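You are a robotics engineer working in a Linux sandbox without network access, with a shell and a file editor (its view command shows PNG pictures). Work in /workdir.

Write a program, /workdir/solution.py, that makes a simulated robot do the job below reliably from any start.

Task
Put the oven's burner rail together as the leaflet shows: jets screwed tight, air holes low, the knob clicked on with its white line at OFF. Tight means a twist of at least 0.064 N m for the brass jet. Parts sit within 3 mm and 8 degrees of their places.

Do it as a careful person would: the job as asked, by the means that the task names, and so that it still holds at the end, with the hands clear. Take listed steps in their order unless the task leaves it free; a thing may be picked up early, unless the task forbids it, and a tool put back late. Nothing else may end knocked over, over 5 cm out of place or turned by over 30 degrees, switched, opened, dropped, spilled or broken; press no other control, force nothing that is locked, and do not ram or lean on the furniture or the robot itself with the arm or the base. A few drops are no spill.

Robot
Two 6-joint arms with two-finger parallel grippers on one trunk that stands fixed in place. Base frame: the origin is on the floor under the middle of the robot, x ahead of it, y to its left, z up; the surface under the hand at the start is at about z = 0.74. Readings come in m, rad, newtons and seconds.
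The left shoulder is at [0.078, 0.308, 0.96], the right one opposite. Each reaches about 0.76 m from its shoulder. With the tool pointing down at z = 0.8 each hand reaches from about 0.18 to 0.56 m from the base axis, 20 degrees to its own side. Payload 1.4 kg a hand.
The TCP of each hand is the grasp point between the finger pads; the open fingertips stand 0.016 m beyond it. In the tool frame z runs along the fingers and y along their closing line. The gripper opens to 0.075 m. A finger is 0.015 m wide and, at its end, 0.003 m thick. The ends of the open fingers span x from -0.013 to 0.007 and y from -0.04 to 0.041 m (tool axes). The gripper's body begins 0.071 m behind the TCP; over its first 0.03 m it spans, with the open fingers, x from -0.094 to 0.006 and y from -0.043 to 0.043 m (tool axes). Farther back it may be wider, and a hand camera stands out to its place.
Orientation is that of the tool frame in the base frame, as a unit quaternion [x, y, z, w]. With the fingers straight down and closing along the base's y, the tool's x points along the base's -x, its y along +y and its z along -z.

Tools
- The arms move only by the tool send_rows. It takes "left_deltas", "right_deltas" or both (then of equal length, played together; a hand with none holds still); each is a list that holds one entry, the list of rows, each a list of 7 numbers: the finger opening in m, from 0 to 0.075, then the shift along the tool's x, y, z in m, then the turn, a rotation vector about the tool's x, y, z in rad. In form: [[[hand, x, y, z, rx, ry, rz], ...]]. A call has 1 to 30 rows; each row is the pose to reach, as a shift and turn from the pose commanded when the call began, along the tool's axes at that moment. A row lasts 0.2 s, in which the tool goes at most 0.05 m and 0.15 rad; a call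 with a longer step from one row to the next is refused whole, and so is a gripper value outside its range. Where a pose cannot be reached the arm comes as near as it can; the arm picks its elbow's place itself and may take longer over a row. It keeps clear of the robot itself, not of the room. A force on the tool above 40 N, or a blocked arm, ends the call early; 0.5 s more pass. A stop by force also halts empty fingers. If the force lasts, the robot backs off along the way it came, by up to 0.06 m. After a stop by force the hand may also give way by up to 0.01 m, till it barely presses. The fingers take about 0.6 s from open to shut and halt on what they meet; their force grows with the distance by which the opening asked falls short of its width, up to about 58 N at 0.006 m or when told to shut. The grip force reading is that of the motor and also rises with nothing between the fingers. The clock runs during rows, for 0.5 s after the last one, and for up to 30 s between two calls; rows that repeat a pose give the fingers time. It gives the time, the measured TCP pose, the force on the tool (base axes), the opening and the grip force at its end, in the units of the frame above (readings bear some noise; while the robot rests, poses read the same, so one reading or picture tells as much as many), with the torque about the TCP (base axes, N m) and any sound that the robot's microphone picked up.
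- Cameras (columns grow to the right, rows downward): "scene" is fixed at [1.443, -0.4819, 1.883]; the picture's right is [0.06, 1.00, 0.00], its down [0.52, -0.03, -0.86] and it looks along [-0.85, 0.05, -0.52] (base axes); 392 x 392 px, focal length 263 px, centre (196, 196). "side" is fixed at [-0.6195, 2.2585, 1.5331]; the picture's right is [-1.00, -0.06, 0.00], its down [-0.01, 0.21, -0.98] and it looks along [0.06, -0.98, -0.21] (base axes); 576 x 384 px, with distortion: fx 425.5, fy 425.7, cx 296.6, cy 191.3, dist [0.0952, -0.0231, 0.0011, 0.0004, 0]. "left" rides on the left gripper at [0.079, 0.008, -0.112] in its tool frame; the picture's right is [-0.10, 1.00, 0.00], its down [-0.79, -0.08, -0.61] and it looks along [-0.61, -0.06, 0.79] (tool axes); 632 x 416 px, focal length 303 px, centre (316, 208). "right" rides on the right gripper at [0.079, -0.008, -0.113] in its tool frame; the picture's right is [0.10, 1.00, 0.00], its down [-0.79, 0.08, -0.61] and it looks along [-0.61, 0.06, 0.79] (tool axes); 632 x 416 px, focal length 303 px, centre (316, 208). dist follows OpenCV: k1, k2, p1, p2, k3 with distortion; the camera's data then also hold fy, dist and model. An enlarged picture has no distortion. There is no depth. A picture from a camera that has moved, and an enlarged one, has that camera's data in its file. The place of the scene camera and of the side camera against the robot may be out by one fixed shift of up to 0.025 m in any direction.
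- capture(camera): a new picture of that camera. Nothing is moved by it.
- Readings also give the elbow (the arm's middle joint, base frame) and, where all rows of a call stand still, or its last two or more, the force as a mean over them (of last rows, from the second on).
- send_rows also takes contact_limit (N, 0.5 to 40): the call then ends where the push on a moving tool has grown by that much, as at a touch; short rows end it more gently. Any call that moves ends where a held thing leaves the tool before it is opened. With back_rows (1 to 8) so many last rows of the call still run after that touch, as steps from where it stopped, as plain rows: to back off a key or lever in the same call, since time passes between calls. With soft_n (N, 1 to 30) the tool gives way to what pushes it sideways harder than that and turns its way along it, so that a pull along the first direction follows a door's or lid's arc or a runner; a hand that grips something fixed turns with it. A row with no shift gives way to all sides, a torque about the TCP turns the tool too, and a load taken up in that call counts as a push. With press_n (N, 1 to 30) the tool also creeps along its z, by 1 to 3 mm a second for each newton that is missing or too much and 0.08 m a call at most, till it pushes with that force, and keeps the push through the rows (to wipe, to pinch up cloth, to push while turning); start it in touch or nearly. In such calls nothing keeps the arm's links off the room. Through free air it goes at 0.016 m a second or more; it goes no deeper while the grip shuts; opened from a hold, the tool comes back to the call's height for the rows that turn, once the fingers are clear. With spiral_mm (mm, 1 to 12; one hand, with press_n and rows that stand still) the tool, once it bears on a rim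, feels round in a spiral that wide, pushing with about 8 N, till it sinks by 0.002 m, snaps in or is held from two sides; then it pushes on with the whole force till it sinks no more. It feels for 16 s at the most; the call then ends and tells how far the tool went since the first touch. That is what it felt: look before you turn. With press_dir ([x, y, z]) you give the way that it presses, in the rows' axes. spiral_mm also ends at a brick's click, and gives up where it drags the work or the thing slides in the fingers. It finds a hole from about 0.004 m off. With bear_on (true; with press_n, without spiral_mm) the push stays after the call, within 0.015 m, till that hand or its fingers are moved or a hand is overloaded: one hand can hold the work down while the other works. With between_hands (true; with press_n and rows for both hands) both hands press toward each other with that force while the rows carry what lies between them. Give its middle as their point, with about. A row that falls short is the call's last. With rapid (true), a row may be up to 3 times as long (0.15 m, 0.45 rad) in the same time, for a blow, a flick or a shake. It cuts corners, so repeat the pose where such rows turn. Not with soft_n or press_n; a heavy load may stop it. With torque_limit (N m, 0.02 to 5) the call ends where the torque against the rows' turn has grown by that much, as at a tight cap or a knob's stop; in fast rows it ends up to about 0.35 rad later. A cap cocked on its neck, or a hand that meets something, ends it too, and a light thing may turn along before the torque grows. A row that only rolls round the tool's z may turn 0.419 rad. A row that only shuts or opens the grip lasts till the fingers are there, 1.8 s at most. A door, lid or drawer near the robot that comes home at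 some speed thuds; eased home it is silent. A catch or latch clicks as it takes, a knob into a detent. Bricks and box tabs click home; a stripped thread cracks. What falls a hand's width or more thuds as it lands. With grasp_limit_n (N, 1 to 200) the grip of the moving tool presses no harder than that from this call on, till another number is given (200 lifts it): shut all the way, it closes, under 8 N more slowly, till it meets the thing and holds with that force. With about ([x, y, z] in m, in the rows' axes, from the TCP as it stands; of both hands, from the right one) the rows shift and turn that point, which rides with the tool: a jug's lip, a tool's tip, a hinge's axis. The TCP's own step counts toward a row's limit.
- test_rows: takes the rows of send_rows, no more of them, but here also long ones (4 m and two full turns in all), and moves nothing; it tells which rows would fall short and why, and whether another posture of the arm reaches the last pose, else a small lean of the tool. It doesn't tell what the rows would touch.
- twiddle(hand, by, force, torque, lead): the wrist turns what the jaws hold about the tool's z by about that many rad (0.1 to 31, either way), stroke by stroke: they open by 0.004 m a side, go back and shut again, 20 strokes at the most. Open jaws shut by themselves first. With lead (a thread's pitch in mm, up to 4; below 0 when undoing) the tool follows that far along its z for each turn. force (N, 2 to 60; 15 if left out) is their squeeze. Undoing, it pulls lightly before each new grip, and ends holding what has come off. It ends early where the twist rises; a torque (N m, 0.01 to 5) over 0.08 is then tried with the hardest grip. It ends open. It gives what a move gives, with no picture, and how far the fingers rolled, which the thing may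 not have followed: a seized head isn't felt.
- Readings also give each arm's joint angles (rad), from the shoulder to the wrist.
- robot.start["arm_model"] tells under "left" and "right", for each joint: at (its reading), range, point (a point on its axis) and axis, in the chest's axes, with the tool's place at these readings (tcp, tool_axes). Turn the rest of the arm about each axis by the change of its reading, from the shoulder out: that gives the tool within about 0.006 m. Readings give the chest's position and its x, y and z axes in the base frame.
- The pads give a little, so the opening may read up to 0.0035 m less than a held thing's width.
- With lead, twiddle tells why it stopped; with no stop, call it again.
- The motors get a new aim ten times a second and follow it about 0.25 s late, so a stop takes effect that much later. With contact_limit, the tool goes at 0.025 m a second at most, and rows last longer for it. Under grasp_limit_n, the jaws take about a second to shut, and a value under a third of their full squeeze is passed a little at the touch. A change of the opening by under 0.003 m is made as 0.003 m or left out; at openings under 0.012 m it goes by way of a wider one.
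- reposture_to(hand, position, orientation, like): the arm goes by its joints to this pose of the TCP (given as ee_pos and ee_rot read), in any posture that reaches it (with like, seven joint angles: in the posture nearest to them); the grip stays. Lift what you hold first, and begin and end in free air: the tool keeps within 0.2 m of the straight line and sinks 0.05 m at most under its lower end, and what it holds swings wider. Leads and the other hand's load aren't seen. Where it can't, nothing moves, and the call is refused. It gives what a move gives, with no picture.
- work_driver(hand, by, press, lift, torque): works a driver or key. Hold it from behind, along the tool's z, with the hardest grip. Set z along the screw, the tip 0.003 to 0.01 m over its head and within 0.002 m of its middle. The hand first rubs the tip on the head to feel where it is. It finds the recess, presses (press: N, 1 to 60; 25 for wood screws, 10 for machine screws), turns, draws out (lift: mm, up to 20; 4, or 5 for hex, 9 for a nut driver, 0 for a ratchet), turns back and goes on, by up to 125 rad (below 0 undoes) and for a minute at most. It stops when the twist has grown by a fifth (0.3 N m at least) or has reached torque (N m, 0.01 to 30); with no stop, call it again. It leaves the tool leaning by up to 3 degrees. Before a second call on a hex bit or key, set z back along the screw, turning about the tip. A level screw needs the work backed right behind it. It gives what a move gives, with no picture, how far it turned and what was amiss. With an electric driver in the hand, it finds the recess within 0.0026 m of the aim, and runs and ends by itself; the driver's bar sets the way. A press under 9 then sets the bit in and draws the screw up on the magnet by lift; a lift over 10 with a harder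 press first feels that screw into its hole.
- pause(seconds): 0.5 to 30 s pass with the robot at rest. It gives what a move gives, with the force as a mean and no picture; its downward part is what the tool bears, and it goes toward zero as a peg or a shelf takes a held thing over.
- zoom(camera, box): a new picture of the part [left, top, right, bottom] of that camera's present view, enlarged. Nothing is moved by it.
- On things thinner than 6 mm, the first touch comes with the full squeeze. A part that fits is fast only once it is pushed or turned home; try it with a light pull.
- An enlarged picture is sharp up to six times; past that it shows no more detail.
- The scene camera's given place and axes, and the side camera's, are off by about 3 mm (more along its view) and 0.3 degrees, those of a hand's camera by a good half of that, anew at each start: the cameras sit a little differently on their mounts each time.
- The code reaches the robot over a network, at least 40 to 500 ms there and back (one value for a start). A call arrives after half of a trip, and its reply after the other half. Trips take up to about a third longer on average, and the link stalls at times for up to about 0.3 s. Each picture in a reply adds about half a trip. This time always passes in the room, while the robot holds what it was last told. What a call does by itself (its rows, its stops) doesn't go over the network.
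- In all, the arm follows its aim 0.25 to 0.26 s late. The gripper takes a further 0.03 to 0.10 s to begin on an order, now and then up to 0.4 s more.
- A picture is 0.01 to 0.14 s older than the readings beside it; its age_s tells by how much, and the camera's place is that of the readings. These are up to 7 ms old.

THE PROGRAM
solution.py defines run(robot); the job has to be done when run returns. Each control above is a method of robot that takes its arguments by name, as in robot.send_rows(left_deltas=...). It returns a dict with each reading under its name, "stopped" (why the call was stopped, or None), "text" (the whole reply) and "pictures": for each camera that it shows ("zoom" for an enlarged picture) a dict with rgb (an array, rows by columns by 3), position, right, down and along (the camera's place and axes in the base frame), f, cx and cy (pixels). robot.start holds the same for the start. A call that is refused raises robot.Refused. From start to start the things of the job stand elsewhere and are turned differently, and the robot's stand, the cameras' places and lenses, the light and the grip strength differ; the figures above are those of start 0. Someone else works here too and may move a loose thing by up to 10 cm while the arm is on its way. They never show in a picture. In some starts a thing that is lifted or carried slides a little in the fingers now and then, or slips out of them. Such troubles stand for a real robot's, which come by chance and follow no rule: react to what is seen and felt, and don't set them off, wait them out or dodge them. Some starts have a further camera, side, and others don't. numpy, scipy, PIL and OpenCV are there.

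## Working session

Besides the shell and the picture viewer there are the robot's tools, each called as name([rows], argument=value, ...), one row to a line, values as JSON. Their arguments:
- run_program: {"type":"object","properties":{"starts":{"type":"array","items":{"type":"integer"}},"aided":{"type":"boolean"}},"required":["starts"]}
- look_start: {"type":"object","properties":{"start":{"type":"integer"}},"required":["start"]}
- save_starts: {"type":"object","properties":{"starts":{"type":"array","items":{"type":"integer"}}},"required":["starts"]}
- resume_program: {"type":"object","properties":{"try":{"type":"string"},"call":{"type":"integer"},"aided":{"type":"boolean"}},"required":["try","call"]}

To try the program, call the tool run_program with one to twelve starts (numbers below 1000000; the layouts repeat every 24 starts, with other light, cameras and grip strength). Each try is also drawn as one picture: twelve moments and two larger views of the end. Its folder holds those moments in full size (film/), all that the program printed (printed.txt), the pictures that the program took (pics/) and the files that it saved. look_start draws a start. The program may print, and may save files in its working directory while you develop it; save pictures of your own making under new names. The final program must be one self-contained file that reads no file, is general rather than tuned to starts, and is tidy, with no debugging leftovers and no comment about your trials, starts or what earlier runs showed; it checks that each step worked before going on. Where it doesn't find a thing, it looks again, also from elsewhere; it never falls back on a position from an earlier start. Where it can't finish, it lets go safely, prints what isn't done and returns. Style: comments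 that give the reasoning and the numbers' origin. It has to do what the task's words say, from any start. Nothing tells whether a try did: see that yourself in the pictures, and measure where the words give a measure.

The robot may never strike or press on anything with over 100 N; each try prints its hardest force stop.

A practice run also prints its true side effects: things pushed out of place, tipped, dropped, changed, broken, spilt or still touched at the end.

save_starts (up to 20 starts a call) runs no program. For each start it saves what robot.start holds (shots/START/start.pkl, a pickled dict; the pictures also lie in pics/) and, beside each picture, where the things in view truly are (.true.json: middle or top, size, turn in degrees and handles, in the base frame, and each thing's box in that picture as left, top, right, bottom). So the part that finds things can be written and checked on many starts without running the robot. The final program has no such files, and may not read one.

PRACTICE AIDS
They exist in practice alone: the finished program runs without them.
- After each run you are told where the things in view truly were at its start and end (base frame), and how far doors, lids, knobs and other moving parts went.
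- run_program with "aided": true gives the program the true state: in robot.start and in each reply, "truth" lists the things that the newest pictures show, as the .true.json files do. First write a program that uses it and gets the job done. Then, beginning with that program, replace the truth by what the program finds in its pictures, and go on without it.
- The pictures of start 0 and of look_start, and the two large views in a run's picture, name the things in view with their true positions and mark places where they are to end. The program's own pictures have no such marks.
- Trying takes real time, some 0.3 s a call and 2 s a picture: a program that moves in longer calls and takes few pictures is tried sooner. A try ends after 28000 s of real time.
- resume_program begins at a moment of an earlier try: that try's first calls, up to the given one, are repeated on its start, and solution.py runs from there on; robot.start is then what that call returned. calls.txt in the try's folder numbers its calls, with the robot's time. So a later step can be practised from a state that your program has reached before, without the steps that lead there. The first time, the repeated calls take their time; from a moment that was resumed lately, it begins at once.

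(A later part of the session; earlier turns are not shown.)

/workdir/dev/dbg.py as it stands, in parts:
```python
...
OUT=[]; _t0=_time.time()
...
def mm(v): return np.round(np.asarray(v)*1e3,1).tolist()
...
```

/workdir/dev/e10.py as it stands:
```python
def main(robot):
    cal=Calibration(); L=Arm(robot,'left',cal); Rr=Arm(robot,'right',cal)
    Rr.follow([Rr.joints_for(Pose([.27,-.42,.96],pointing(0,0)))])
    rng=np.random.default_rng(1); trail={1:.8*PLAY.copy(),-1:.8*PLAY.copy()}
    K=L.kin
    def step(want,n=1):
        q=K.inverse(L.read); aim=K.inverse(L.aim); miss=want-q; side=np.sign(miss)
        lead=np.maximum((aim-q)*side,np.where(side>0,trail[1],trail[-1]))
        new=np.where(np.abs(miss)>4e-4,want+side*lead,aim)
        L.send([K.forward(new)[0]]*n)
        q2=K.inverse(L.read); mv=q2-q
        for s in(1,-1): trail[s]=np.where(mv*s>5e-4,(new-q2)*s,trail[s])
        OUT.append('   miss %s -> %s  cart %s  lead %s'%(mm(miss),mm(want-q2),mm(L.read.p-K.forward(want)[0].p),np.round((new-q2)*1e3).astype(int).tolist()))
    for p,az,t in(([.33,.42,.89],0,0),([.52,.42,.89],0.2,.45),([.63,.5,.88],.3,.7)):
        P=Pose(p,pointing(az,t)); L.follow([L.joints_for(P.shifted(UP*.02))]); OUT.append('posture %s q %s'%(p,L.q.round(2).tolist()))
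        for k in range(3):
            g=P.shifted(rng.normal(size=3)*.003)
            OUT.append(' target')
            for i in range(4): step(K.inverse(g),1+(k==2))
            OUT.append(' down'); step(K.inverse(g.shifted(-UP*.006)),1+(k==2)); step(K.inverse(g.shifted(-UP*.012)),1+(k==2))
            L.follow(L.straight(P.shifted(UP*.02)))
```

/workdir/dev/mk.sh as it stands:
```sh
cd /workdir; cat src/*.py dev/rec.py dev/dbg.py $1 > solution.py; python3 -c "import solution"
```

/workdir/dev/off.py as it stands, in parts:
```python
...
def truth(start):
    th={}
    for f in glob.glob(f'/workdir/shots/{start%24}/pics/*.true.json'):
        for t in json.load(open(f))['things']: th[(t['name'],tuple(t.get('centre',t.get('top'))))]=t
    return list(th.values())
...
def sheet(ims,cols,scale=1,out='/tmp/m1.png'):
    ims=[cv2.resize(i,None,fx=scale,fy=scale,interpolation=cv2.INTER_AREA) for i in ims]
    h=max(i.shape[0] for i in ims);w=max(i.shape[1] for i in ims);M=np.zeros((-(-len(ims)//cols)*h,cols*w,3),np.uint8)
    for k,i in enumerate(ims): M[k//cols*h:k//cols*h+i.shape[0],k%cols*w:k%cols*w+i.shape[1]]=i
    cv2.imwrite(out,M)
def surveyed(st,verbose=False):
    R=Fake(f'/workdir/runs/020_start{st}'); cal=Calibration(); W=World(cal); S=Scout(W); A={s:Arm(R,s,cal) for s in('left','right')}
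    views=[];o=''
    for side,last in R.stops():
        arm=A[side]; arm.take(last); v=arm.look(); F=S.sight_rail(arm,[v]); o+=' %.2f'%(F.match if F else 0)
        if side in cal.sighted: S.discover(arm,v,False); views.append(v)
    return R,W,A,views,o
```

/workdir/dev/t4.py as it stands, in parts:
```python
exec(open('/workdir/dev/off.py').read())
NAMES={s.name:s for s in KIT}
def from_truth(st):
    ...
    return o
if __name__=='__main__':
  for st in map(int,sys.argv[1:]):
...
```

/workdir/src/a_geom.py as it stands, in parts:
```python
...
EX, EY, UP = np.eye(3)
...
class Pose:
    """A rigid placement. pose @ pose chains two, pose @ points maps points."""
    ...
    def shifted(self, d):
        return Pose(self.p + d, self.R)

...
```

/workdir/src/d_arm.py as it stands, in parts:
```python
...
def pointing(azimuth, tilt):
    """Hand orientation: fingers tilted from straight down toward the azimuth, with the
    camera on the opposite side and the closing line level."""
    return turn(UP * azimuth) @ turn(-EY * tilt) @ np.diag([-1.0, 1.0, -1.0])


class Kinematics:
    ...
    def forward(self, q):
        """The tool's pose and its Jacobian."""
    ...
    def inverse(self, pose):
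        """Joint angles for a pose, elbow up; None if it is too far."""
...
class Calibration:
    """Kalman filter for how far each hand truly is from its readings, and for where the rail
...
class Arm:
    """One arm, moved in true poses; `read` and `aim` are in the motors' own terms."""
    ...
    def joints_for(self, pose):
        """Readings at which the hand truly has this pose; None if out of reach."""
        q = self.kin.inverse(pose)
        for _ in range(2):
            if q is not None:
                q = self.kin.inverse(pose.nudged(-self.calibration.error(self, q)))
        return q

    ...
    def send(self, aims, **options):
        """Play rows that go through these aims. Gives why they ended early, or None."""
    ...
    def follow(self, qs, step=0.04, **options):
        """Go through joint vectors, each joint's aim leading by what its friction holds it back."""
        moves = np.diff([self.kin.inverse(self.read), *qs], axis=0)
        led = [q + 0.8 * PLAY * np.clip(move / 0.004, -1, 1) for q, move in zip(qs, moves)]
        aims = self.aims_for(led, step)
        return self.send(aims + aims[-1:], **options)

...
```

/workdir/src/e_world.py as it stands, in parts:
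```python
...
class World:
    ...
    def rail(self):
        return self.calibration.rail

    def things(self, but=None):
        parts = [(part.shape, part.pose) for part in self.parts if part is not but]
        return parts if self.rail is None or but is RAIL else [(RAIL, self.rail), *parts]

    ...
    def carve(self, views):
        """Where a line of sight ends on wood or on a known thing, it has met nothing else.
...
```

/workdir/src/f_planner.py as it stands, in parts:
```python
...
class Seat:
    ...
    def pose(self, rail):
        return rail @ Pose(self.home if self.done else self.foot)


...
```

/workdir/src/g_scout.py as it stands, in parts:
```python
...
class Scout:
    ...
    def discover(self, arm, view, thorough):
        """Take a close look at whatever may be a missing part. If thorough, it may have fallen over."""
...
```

```bash
cd /workdir; cat > dev/e11.py <<'E'
def main(robot):
    cal=Calibration(); L=Arm(robot,'left',cal); Rr=Arm(robot,'right',cal)
    Rr.follow([Rr.joints_for(Pose([.27,-.42,.96],pointing(0,0)))])
    rng=np.random.default_rng(1); K=L.kin
    near,far=np.array([6,17,14,10,10,8])*1e-3,np.array([6,24,18,16,12,10])*1e-3
    S={'A':np.repeat([2.4,-2.4,2.2,-2.0,1.8,-1.6,1.4,-1.2],2),'B':np.repeat([1.9,-1.9,1.8,-1.65,1.5,-1.35,1.2,-1.05],2),
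       'C':np.linspace(4,1.4,14)*(-1)**np.arange(14),'D':np.linspace(3,1.2,14)*(-1)**np.arange(14),'E':np.linspace(4,1.4,8)*(-1)**np.arange(8)}
    for p,az,t,w in(([.35,.42,.88],0,0,0),([.52,.42,.88],0.2,.45,.6),([.64,.5,.87],.3,.7,1)):
        P=Pose(p,pointing(az,t)); L.follow([L.joints_for(P.shifted(UP*.02))]); OUT.append('posture %s q %s'%(p,L.q.round(2).tolist()))
        play=(near+w*(far-near))*(1,1,-1,1,1,1)
        for name,s in S.items():
            E=[];T=[]
            for k in range(5):
                g=P.shifted(rng.normal(size=3)*.002); q=K.inverse(g); t0=L.reply['time']
                q1=K.inverse(g.shifted(np.array([rng.normal()*.5,rng.normal()*.5,(-1)**k])*.015))
                L.send([K.forward(q1)[0]]*2+[K.forward(x)[0] for x in [(q+q1)/2,q]+[q+play*a for a in s]+[q]],rapid=True)
                E.append(np.r_[L.read.p-g.p,K.inverse(L.read)-q]); T.append(L.reply['time']-t0)
            OUT.append(' %s t%.1f mean %s sd %s'%(name,np.mean(T),mm(np.mean(E,0)),mm(np.std(E,0,ddof=1))))
E
sh dev/mk.sh dev/e11.py
```

```text
(no output)
```

run_program(starts=[55,62])

```text
start 55: the program ran to its end; ended at 357 s after 79 calls; force stops 0; side effects: none; picture: runs/023_start55/film.png
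truly, at the start (base frame, m): burner rail middle [0.625, 0.267, 0.763], turned -91.0 degrees; long mixer tube middle [0.501, 0.278, 0.777], turned 152.0 degrees; large burner head middle [0.594, -0.018, 0.753], turned 87.0 degrees; short mixer tube middle [0.396, 0.47, 0.765], turned -46.0 degrees; small burner head middle [0.407, -0.011, 0.753], turned 119.0 degrees; long mixer tube middle [0.399, 0.24, 0.777], turned 11.0 degrees; large burner head middle [0.474, 0.097, 0.753], turned 18.0 degrees; brass jet middle [0.49, 0.497, 0.749], turned -119.0 degrees; brass jet middle [0.444, 0.401, 0.749], turned -122.0 degrees; brass jet middle [0.503, 0.18, 0.749], turned -59.0 degrees; gas knob middle [0.385, 0.099, 0.753], turned -92.0 degrees
truly, at the end (base frame, m): burner rail middle [0.625, 0.267, 0.763], turned -91.0 degrees; long mixer tube middle [0.501, 0.278, 0.777], turned 152.0 degrees; large burner head middle [0.594, -0.018, 0.753], turned 87.0 degrees; short mixer tube middle [0.396, 0.47, 0.765], turned -46.0 degrees; small burner head middle [0.407, -0.011, 0.753], turned 119.0 degrees; long mixer tube middle [0.399, 0.24, 0.777], turned 11.0 degrees; large burner head middle [0.474, 0.097, 0.753], turned 18.0 degrees; brass jet middle [0.49, 0.497, 0.749], turned -119.0 degrees; brass jet middle [0.444, 0.401, 0.749], turned -122.0 degrees; brass jet middle [0.503, 0.18, 0.749], turned -59.0 degrees; gas knob middle [0.385, 0.099, 0.753], turned -92.0 degrees; coal grate middle [0.661, 0.655, 0.751], turned -90.0 degrees; grill bar middle [0.465, 0.655, 0.75], turned -90.0 degrees; grill bar middle [0.465, 0.705, 0.75], turned -90.0 degrees; grill bar middle [0.465, 0.755, 0.75], turned -90.0 degrees; leaflet middle [0.812, 0.198, 0.873],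 turned -92.0 degrees
mishaps 0 wall 287

start 62: the program ran to its end; ended at 332 s after 79 calls; force stops 0; side effects: none; picture: runs/023_start62/film.png
truly, at the start (base frame, m): burner rail middle [0.45, 0.215, 0.763], turned -91.0 degrees; long mixer tube middle [0.397, 0.456, 0.777], turned -22.0 degrees; large burner head middle [0.279, -0.063, 0.753], turned -166.0 degrees; short mixer tube middle [0.34, 0.141, 0.765], turned -93.0 degrees; small burner head middle [0.317, -0.156, 0.753], turned 19.0 degrees; long mixer tube middle [0.225, 0.279, 0.777], turned -70.0 degrees; large burner head middle [0.484, -0.061, 0.753], turned 62.0 degrees; brass jet middle [0.347, 0.393, 0.749], turned -2.0 degrees; brass jet middle [0.302, 0.242, 0.749], turned -7.0 degrees; brass jet middle [0.349, 0.226, 0.749], turned -136.0 degrees; gas knob middle [0.247, 0.137, 0.753], turned -61.0 degrees; leaflet middle [0.651, 0.2, 0.873], turned -88.0 degrees; grill bar middle [0.315, 0.605, 0.75], turned -90.0 degrees
truly, at the end (base frame, m): burner rail middle [0.45, 0.215, 0.763], turned -91.0 degrees; long mixer tube middle [0.397, 0.456, 0.777], turned -22.0 degrees; large burner head middle [0.279, -0.063, 0.753], turned -166.0 degrees; short mixer tube middle [0.34, 0.141, 0.765], turned -93.0 degrees; small burner head middle [0.317, -0.156, 0.753], turned 19.0 degrees; long mixer tube middle [0.225, 0.279, 0.777], turned -70.0 degrees; large burner head middle [0.484, -0.061, 0.753], turned 62.0 degrees; brass jet middle [0.347, 0.393, 0.749], turned -2.0 degrees; brass jet middle [0.302, 0.242, 0.749], turned -7.0 degrees; brass jet middle [0.349, 0.226, 0.749], turned -136.0 degrees; gas knob middle [0.247, 0.137, 0.753], turned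 -61.0 degrees; coal grate middle [0.511, 0.605, 0.751], turned -90.0 degrees; leaflet middle [0.881, 0.44, 0.873], turned 90.0 degrees; leaflet middle [0.651, 0.2, 0.873], turned -88.0 degrees; grill bar middle [0.315, 0.605, 0.75], turned -90.0 degrees; grill bar middle [0.315, 0.655, 0.75], turned -90.0 degrees
mishaps 0 wall 277
```

```bash
cd /workdir; cat runs/023_start*/dbg.txt | sed 's/, /,/g' 
```

```text
posture [0.35,0.42,0.88] q [-0.34,0.37,1.73,1.06,1.57,-0.33]
 A t5.1 mean [-1.6,-0.3,-2.3,-0.7,3.7,5.6,-2.2,0.4,0.5] sd [0.3,0.3,0.3,1.0,1.3,2.3,2.0,1.6,1.9]
 B t5.1 mean [-1.9,0.3,-1.6,-2.4,1.2,6.2,-1.9,1.1,0.4] sd [0.9,0.4,1.0,1.2,2.0,5.4,3.2,1.1,0.7]
 C t4.7 mean [-1.4,-0.0,-1.4,-0.7,1.0,5.1,-2.0,1.5,0.5] sd [0.2,0.7,0.5,2.1,0.9,1.5,2.4,0.3,2.3]
 D t4.7 mean [-1.6,0.0,-1.9,-1.2,4.4,3.1,0.3,0.7,-1.6] sd [0.7,0.4,0.3,1.2,1.6,2.4,1.0,1.2,1.0]
 E t3.5 mean [-1.3,-0.9,-1.3,1.7,1.6,4.3,-0.0,1.3,1.7] sd [0.4,0.3,0.7,0.8,3.1,2.8,1.7,1.3,1.2]
posture [0.52,0.42,0.88] q [-0.26,0.57,1.43,0.69,1.55,-0.05]
 A t5.1 mean [-1.5,0.6,-3.0,-2.2,4.3,3.7,-0.8,-0.4,-0.2] sd [0.7,0.5,0.9,1.9,1.9,3.0,3.4,2.2,1.5]
 B t5.1 mean [-2.1,0.3,-3.0,-1.5,1.7,7.6,-1.9,0.9,0.7] sd [0.6,0.4,1.3,0.9,3.5,4.4,2.9,0.9,1.6]
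 C t4.7 mean [-1.6,-0.3,-3.8,0.9,5.2,4.7,-0.8,3.3,0.4] sd [1.2,0.4,1.6,0.2,3.0,6.4,3.6,1.0,1.2]
 D t4.7 mean [-1.6,-0.5,-4.4,1.0,6.7,4.5,-0.8,2.8,1.0] sd [0.9,0.4,1.5,1.4,2.8,5.0,2.7,1.6,1.8]
 E t3.5 mean [-2.5,-1.0,-3.7,1.9,2.4,8.6,-0.4,4.1,2.1] sd [0.8,0.8,1.1,1.8,4.5,6.0,4.1,0.5,1.0]
posture [0.64,0.5,0.87] q [-0.34,0.98,0.83,0.62,1.55,-0.03]
 A t5.1 mean [-1.8,-0.2,-2.7,-1.1,-0.8,9.3,-1.8,-1.4,-0.1] sd [1.6,0.9,3.1,1.2,4.5,9.8,2.8,2.1,1.8]
 B t5.1 mean [-2.3,-0.8,-6.9,-0.5,5.2,11.5,-3.6,-2.1,-1.1] sd [0.5,1.2,0.8,1.7,3.8,8.1,4.9,0.9,1.3]
 C t4.7 mean [-1.2,-0.7,-0.1,0.6,-6.4,11.7,-3.9,1.0,0.6] sd [1.7,0.3,2.6,0.6,8.6,15.3,7.3,1.4,1.3]
 D t4.7 mean [-1.9,0.2,-5.2,-1.4,5.2,6.3,-1.5,0.0,0.1] sd [1.9,1.0,3.3,1.2,6.5,14.2,7.0,2.0,1.7]
 E t3.5 mean [-1.9,-1.0,-5.0,0.6,4.6,5.6,1.8,1.1,1.3] sd [0.8,1.2,2.4,2.1,5.3,9.4,5.8,0.7,0.8]
posture [0.35,0.42,0.88] q [-0.35,0.37,1.73,1.06,1.58,-0.34]
 A t4.8 mean [-0.4,0.2,-0.6,-1.8,2.5,-0.5,1.2,-1.8,-1.4] sd [0.4,0.6,0.5,0.9,1.7,3.5,2.6,1.4,1.5]
 B t4.8 mean [-1.5,-0.0,-1.5,-1.5,1.6,5.0,-1.3,-0.6,-2.7] sd [0.3,0.3,0.9,0.7,2.4,2.3,1.9,1.0,2.3]
 C t4.4 mean [-1.2,0.1,-1.3,-1.2,2.7,2.5,0.1,0.6,-0.4] sd [0.6,0.2,0.9,0.9,2.1,3.8,2.7,0.5,1.3]
 D t4.4 mean [-1.7,0.2,-1.9,-1.9,4.3,3.5,0.0,0.7,-1.5] sd [0.9,0.6,0.6,1.0,0.9,3.6,1.6,0.8,1.6]
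 E t3.2 mean [-1.9,-0.2,-1.8,-0.8,3.2,4.5,0.3,1.2,-0.3] sd [0.9,0.4,0.8,1.1,3.3,3.9,1.6,1.8,0.9]
posture [0.52,0.42,0.88] q [-0.26,0.57,1.43,0.69,1.54,-0.06]
 A t4.8 mean [-2.6,0.1,-2.8,-1.5,-1.1,11.7,-4.0,0.1,-0.3] sd [0.8,0.5,1.0,1.3,2.9,4.7,3.0,1.8,1.3]
 B t4.8 mean [-1.4,0.0,-2.3,-0.7,2.1,4.5,-0.9,0.4,1.2] sd [1.1,0.5,2.1,1.2,2.6,4.4,1.8,1.8,1.0]
 C t4.4 mean [-1.3,0.4,-1.8,-1.6,1.5,3.6,-0.1,-0.1,0.0] sd [0.6,0.5,1.7,1.1,1.0,5.4,5.2,0.6,1.6]
 D t4.4 mean [-1.5,-0.7,-4.2,1.4,6.8,3.5,0.1,2.6,1.4] sd [0.5,0.8,1.7,1.6,3.2,3.0,1.8,0.8,1.2]
 E t3.2 mean [-2.0,-0.5,-3.9,0.4,4.1,7.1,-1.8,1.0,0.0] sd [1.2,0.4,0.9,0.8,3.8,4.2,1.8,1.9,2.0]
posture [0.64,0.5,0.87] q [-0.34,0.98,0.85,0.61,1.55,-0.02]
 A t4.8 mean [-1.8,-0.2,-4.8,-0.3,3.3,8.7,-3.1,1.6,1.6] sd [0.9,0.5,2.3,1.0,6.4,6.9,3.4,2.0,1.0]
 B t4.8 mean [-2.8,-0.6,-6.8,-0.5,3.6,13.5,-3.3,0.6,1.0] sd [0.9,0.6,3.8,0.8,6.9,3.2,2.4,1.0,1.5]
 C t4.4 mean [-0.7,0.5,0.3,-1.4,-2.7,3.7,-0.4,-1.3,-2.2] sd [0.9,0.7,1.0,1.5,2.1,5.0,2.4,2.1,1.3]
 D t4.4 mean [-1.2,-0.2,-4.3,0.2,4.9,4.2,-1.1,2.5,1.8] sd [1.2,0.6,4.5,0.7,6.2,5.1,4.3,0.9,1.3]
 E t3.2 mean [-2.1,-1.0,-7.9,0.7,9.0,7.6,-2.0,1.8,1.7] sd [1.6,1.3,3.6,1.4,4.6,17.3,9.4,1.1,2.7]
```

```bash
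cd /workdir; cat > dev/t5.py <<'E'
exec(open('/workdir/dev/t4.py').read().split("if __name__")[0])
ims=[]
for st in map(int,sys.argv[1:]):
    R,W,A,views,o=surveyed(st); W.parts=from_truth(st).world.parts
    sh=W.rail.p[:2]-[t for t in truth(st) if t['name']=='burner rail'][0]['centre'][:2]
    for p in W.parts: p.pose=p.pose.shifted(np.r_[sh,0])
    W.carve(views)
    h=(W.clutter<0).sum(2); im=cv2.applyColorMap(np.clip(h*7,0,255).astype(np.uint8),cv2.COLORMAP_JET); im[h==0]=(200,200,200); im[(h==0)&~W.empty[:,:,0]]=(255,255,255)
    im=cv2.resize(im,None,fx=3,fy=3,interpolation=cv2.INTER_NEAREST)
    for s,p in W.things():
        for X in p@s.skin: cv2.circle(im,tuple(((X[1::-1]-W.CORNER[1::-1])*300+1).astype(int)),0,(0,0,0),1)
    im=im[::-1,::-1].copy(); cv2.putText(im,str(st),(3,14),0,.5,(255,255,255),2); ims.append(im)
sheet(ims,3)
E
python3 - <<'E'
s=open('/workdir/dev/off.py').read()
s=s.replace("if side in cal.sighted: S.discover(arm,v,False); views.append(v)","if side in cal.sighted: views.append(v)")
open('/workdir/dev/off.py','w').write(s)
E
python3 dev/t5.py 62 55 65 58 59 69
```

```text
Traceback (most recent call last):
  File "/workdir/dev/t5.py", line 4, in <module>
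    R,W,A,views,o=surveyed(st); W.parts=from_truth(st).world.parts
                  ~~~~~~~~^^^^
  File "<string>", line 40, in surveyed
AttributeError: 'Pose' object has no attribute 'match'
```

View /tmp/m1.png

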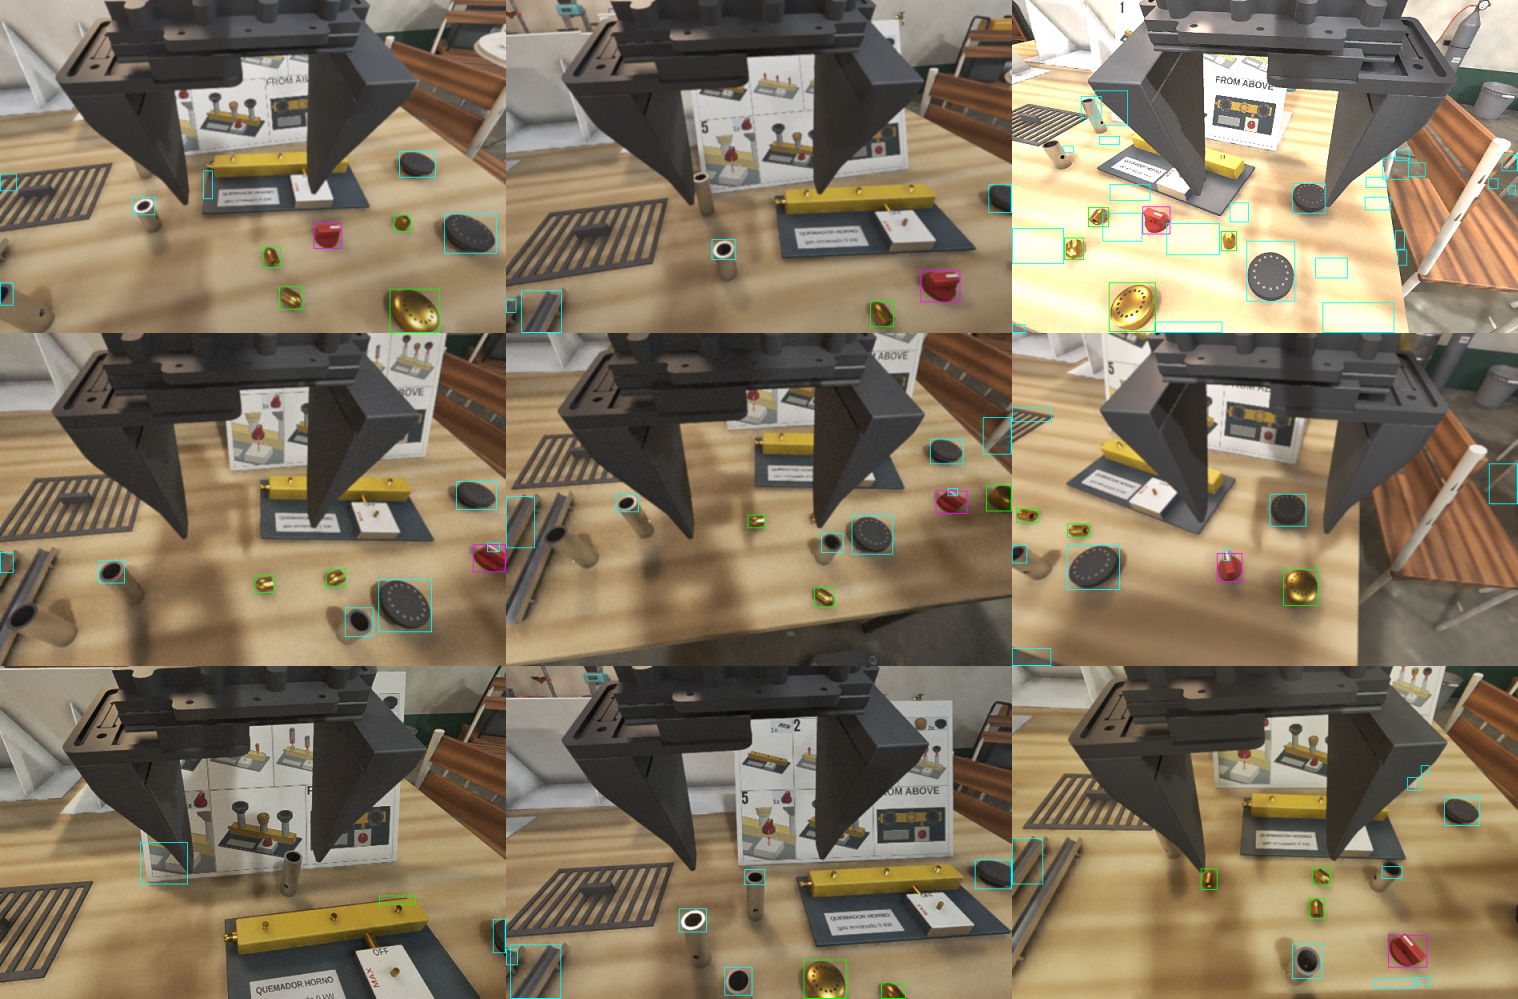

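```bash
cd /workdir; ls; ls dev src; wc -l src/*; cat src/a_geom.py src/b_shapes.py
```

```text
dev
pics
runs
shots
solution.py
src
start0
dev:
a1.py
a2.py
a3.py
a4.py
ba0.py
ba1.py
base.py
c1.py
c2.py
dbg.py
e1.py
e10.py
e11.py
e2.py
e3.py
e4.py
e5.py
e6.py
e7.py
e8.py
e9.py
j1.py
k1.py
k2.py
k3.py
kin.py
layouts.py
lib.py
mk.sh
mont.py
off.py
rec.py
rep.py
t1.py
t2.py
t3.py
t4.py
t5.py
v.sh
v1.py
v2.py
v3.py

src:
a_geom.py
b_shapes.py
c_view.py
d_arm.py
e_world.py
f_planner.py
g_scout.py
h_job.py
  195 src/a_geom.py
   74 src/b_shapes.py
  260 src/c_view.py
  244 src/d_arm.py
   79 src/e_world.py
  245 src/f_planner.py
  172 src/g_scout.py
  281 src/h_job.py
 1550 total
import functools
import itertools

import cv2
import numpy as np
from scipy import ndimage
from scipy.spatial.transform import Rotation

MM = 0.001
DEG = np.pi / 180
EX, EY, UP = np.eye(3)


# ---------------------------------------------------------------------------- geometry

def turn(vector):
    return Rotation.from_rotvec(vector).as_matrix()


def turn_vector(R):
    return Rotation.from_matrix(R).as_rotvec()


def unit(v):
    return v / (np.linalg.norm(v, axis=-1, keepdims=True) + 1e-12)


def wrap(angle):
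    return (angle + np.pi) % (2 * np.pi) - np.pi


def heading(v):
    return np.arctan2(v[1], v[0])


def level(angle):
    return np.array([np.cos(angle), np.sin(angle), 0.0])


def elevation(pose):
    """Angle of a thing's z axis above the level: 90 degrees when it stands upright."""
    return np.arcsin(np.clip(pose.R[2, 2], -1, 1))


class Pose:
    """A rigid placement. pose @ pose chains two, pose @ points maps points."""

    def __init__(self, p=(0, 0, 0), R=np.eye(3)):
        self.p, self.R = np.array(p, float), R

    def __matmul__(self, other):
        if isinstance(other, Pose):
            return Pose(self @ other.p, self.R @ other.R)
        return np.asarray(other, float) @ self.R.T + self.p

    def inv(self):
        return Pose(-self.p @ self.R, self.R.T)

    def shifted(self, d):
        return Pose(self.p + d, self.R)

    def nudged(self, e):
        """Shifted by e[:3] and turned about its own origin by e[3:], in the outer axes."""
        return Pose(self.p + e[:3], turn(e[3:]) @ self.R)

    def swung(self, vector, about):
        Q = turn(vector)
        return Pose(about + Q @ (self.p - about), Q @ self.R)

    def minus(self, other):
        """The nudge that takes other to self."""
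        return np.r_[self.p - other.p, turn_vector(self.R @ other.R.T)]


def stations(length, step):
    n = max(2, int(length / step))
    return (np.arange(n)[:, None] + 0.5) / n


def line(a, b, step):
    a, b = np.asarray(a, float), np.asarray(b, float)
    points = a + stations(np.linalg.norm(b - a), step) * (b - a)
    return points, np.broadcast_to(unit(b - a), points.shape)


class Block:
    """A box with rounded edges, sizes in mm."""

    def __init__(self, xs, ys, zs, rounding=0.0, drawn="all"):
        lo, hi = np.array([xs, ys, zs], float).T * MM
        self.mid, self.half, self.r, self.drawn = (lo + hi) / 2, (hi - lo) / 2, rounding * MM, drawn

    def gap(self, X):
        d = np.abs(X - self.mid) - self.half + self.r
        return np.linalg.norm(np.maximum(d, 0), axis=-1) + np.minimum(d.max(-1), 0) - self.r

    def skin(self):
        return self.mid + self.half * np.array(list(itertools.product((-1, 1), repeat=3)))

    def edges(self, eye, step):
        """Only edges against the background: a rounded crease has no sharp line."""
        core = self.half - self.r
        for a, b, c in {"all": ((0, 1, 2), (1, 0, 2), (2, 0, 1)), "top": ((0, 1, 2), (1, 0, 2)), "none": ()}[self.drawn]:
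            for sb, sc in ((1, 1), (-1, 1), (1, -1), (-1, -1))[:4 if self.drawn == "all" else 2]:
                p, run = self.mid.copy(), np.eye(3)[a] * core[a]
                p[[b, c]] += sb * core[b], sc * core[c]
                vb, vc = sb * (eye - p)[b], sc * (eye - p)[c]
                if (vb > 0) != (vc > 0) and core[a] > MM:
                    p[[b, c]] += self.r * unit(np.array([sb * abs(vc), sc * abs(vb)]))
                    yield line(p - run, p + run, step)


class Cone:
    """An upright cylinder or cone from (radius, height) to (radius, height), in mm."""

    def __init__(self, foot, top, at=(0, 0)):
        (self.r0, self.z0), (self.r1, self.z1) = np.array([foot, top], float) * MM
        self.at = np.r_[at, 0] * MM
        self.slope = (self.r1 - self.r0) / (self.z1 - self.z0)

    def gap(self, X):
        X = X - self.at
        z = X[..., 2]
        side = np.hypot(X[..., 0], X[..., 1]) - np.interp(z, (self.z0, self.z1), (self.r0, self.r1))
        side, ends = side / np.hypot(1, self.slope), np.maximum(self.z0 - z, z - self.z1)
        return np.where((side > 0) & (ends > 0), np.hypot(side, ends), np.maximum(side, ends))

    def skin(self):
        shares = np.linspace(0, 1, 2 + int((self.z1 - self.z0) / (15 * MM)))
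        return np.array([self.at + level(a) * (self.r0 + s * (self.r1 - self.r0)) + UP * (self.z0 + s * (self.z1 - self.z0))
                         for s in shares for a in np.arange(0, 360, 22.5) * DEG])

    def edges(self, eye, step):
        e = eye - self.at
        cos = (self.r0 + self.slope * (e[2] - self.z0)) / (np.hypot(e[0], e[1]) + 1e-9)
        for sign in (1, -1) if abs(cos) < 0.95 else ():
            out = level(heading(e) + sign * np.arccos(cos))
            yield line(self.at + out * self.r0 + UP * self.z0, self.at + out * self.r1 + UP * self.z1, step)


class Ring:
    """A level circle that shows as an edge (radius and height in mm)."""

    def __init__(self, r, z, at=(0, 0)):
        self.r, self.mid = r * MM, np.r_[at, z] * MM

    def edges(self, eye, step):
        a = 2 * np.pi * stations(2 * np.pi * self.r, min(step, self.r / 2))
        yield self.mid + self.r * (np.cos(a) * EX + np.sin(a) * EY), np.cos(a) * EY - np.sin(a) * EX


class Patch:
    """A printed level rectangle, in mm."""

    def __init__(self, xs, ys, z):
        self.corners = np.array([(xs[i], ys[j], z) for i, j in ((0, 0), (1, 0), (1, 1), (0, 1))]) * MM

    def edges(self, eye, step):
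        for k in range(4):
            yield line(self.corners[k - 1], self.corners[k], step)


class Shape:
    """A thing as a set of such pieces, within a given radius of its z axis and a height."""

    def __init__(self, name, radius, height, pieces):
        self.name, self.radius, self.height, self.pieces = name, radius * MM, height * MM, pieces
        self.solids = [piece for piece in pieces if hasattr(piece, "gap")]
        self.skin = np.concatenate([solid.skin() for solid in self.solids])
        self.mid = UP * self.height / 2
        self.size = np.hypot(self.radius, self.height / 2)

    def gap(self, X):
        """Distance of points from the surface, negative inside."""
        return np.min([solid.gap(X) for solid in self.solids], axis=0)

    def edges(self, eye, step):
        found = [edge for piece in self.pieces for edge in piece.edges(eye, step)]
        return tuple(np.concatenate(column) for column in zip(*found))


class Loose(Shape):
    """A loose part. holds: (height on its axis, width, direction of the closing line or None
    for any), in mm. rests: (elevation of its axis, turn about it) in which it can lie, the usual
    first. lean: how far it may lean when let go and still come to stand. Angles in degrees."""

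    def __init__(self, name, radius, height, pieces, colour, holds, rests, lean):
        super().__init__(name, radius, height, pieces)
        self.colour, self.rests, self.lean = colour, np.array(rests) * DEG, lean * DEG
        self.holds = [(z * MM, width * MM, across) for z, width, across in holds]
        self.round = all(across is None for _, _, across in holds)

    def resting(self, spot, R):
        """The pose of this orientation with the middle over a spot and the lowest point on it."""
        return Pose(np.r_[spot[:2] - (R @ self.mid)[:2], spot[2] - (self.skin @ R[2]).min()], R)


# ---------------------------------------------------------------------------- the things
# Sizes were measured in the hand cameras' pictures.

TABLE = 0.74

# The rail's frame: x along the bar, y from the valve toward the bar (which is OFF), z = 0 on the table.
STUDS = [np.array([x, 30, 38]) * MM for x in (-85, 0, 85)]   # their feet, on the bar
SHAFT = np.array([42.6, -36, 29.5]) * MM                     # its foot, on the valve block

RAIL = Shape("burner rail", 150, 47, [
    Block((-135, 135), (-65, 65), (0, 9.7), 1.5, "top"),                 # base plate
    Block((-120.2, 120.2), (12.7, 47.1), (10.3, 38.5), 4.3),             # yellow bar
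    Block((14, 71), (-64.6, -7.6), (10, 28.9), 0, "none"),               # valve block ...
    Patch((13.7, 71.3), (-64.9, -7.3), 29.2),                            # ... and its white top
    Patch((-110, -10), (-53.1, -17.1), 10.4),                            # label
    Block((-136, -120), (22, 38), (15, 32), 0, "none"),                  # brass inlet
    Block((38, 47), (-8, 13), (15, 26), 0, "none"),                      # brass pipe to the valve
    Cone((2.9, 29), (2.9, 40), (42.6, -36)), Ring(1.9, 41.8, (42.6, -36)),
    *(piece for x in (-85, 0, 85) for piece in
      (Cone((3.9, 38), (3.9, 46), (x, 30)), Ring(2.9, 47, (x, 30)), Ring(3.9, 38.3, (x, 30))))])
JET = Loose("brass jet", 9, 22, [
    Cone((8.9, 0), (8.95, 16)), Cone((8.95, 16), (3.9, 22)), Ring(8.9, 0), Ring(8.95, 16), Ring(3.9, 22)],
    "brass", [(11, 18, None)], [(0, 0), (90, 0), (-90, 0)], 22)
LONG_TUBE, SHORT_TUBE = TUBES = [Loose(name + " mixer tube", 12.4, h, [
    Cone((12.35, 0), (12.35, h)), Ring(12.35, 0), Ring(9.4, 0), Ring(12.35, h), Ring(9.4, h)],
    "grey", [(z, 24.7, None) for z in heights], [(90, 0), (0, 0)], 8)
    for name, h, heights in (("long", 75, (55, 38, 20)), ("short", 50, (36, 18)))]
AIR_HOLE = 22 * MM   # above a tube's lower end
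LARGE_HEAD, SMALL_HEAD = (Loose(name + " burner head", r, 26, [
    Cone((18, 0), (18, 12)), Cone((r, 12), (r, 22)), Cone((r, 22), (r / 2, 26)), Ring(18, 0), Ring(r, 12), Ring(r, 22)],
    colour, [(16, 2 * r, None)], [(90, 0), (-90, 0), (0, 0), (tipped, 0)], 25)
    for name, r, colour, tipped in (("large", 28, "grey", 40), ("small", 21, "brass", 14)))
KNOB = Loose("gas knob", 17, 26, [
    Cone((16.9, 0), (16.9, 8)), Ring(16.9, 0), Ring(16.9, 8), Block((-6, 6), (-16, 16), (8, 26), 2, "top"),
    Patch((-1.35, 1.35), (2, 14.8), 26.1)],
    "red", [(18, 12, EX), (18, 32, EY), (8, 34, None)],
    [(90, 0), (-31, 0), (-31, 180), (-3, 90), (-3, -90), (-90, 0)], 25)
KIT = {JET: 3, LONG_TUBE: 2, SHORT_TUBE: 1, LARGE_HEAD: 2, SMALL_HEAD: 1, KNOB: 1}

# The hand, in the tool frame.
PAD = np.array([1.2, 0, 11]) * MM                    # where a part's axis should cross the pads
TIPS = np.array([[7, 0, 16], [-4.5, 0, 16]]) * MM    # the corners of the fingers' ends
CAMERA = np.array([79, 0, -112]) * MM


def finger_gap(X, opening):
    """Distance of points from the fingers and the gripper's body, roughly."""
    x, y, z = X[..., 0], np.abs(X[..., 1]) - opening / 2, X[..., 2]
    back = 16 * MM - z
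    finger = np.max([x - 7 * MM, (-x - 4.5 * MM - 0.92 * back) / 1.36, -x - 94 * MM, -y, y - 3 * MM - 0.3 * back, -back], axis=0)
    body = np.max([x - 9 * MM, -x - 94 * MM, np.abs(X[..., 1]) - 60 * MM, z + 58 * MM], axis=0)
    return np.minimum(finger, body)


def behind_hand(X, eye, opening):
    """Which points the hand hides from its own camera."""
    length = np.linalg.norm(X - eye, axis=-1, keepdims=True)
    steps = np.linspace(0.07, 0.16, 31)[:, None, None]
    return (finger_gap(eye + np.minimum(steps, length - MM) * (X - eye) / length, opening) < 0.4 * MM).any(0)


@functools.lru_cache
def hand_skin(opening_mm):
    """Points on the hand, and the room that each needs: the tips are placed by sight, while an
    error of 3 degrees moves a point the more the farther back it is."""
    points = [(x, side * (opening_mm / 2 + y), 16 - back) for back in (0, 5, 12, 20, 30, 40, 52, 64, 76)
              for x in np.linspace(7, -4.5 - 0.92 * back, 2 + back // 12) for y in (0, 3 + 0.28 * back) for side in (1, -1)]
    points += [(x, y, z) for x in np.linspace(-94, 7, 8) for y in np.linspace(-45, 45, 7) for z in (-66, -85, -105, -130)
               if z == -66 or x in (-94, 7) or abs(y) == 45]
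    around = unit(np.array([v for v in itertools.product((-1, 0, 1), repeat=3) if any(v)]))
    points = np.concatenate([np.array(points) * MM, CAMERA + around * (22, 28, 22) * MM, CAMERA - (0.04, 0, 0) + around * 16 * MM])
    return points, 1.5 * MM + 0.05 * np.hypot(points[:, 0], points[:, 2] - 16 * MM)
```

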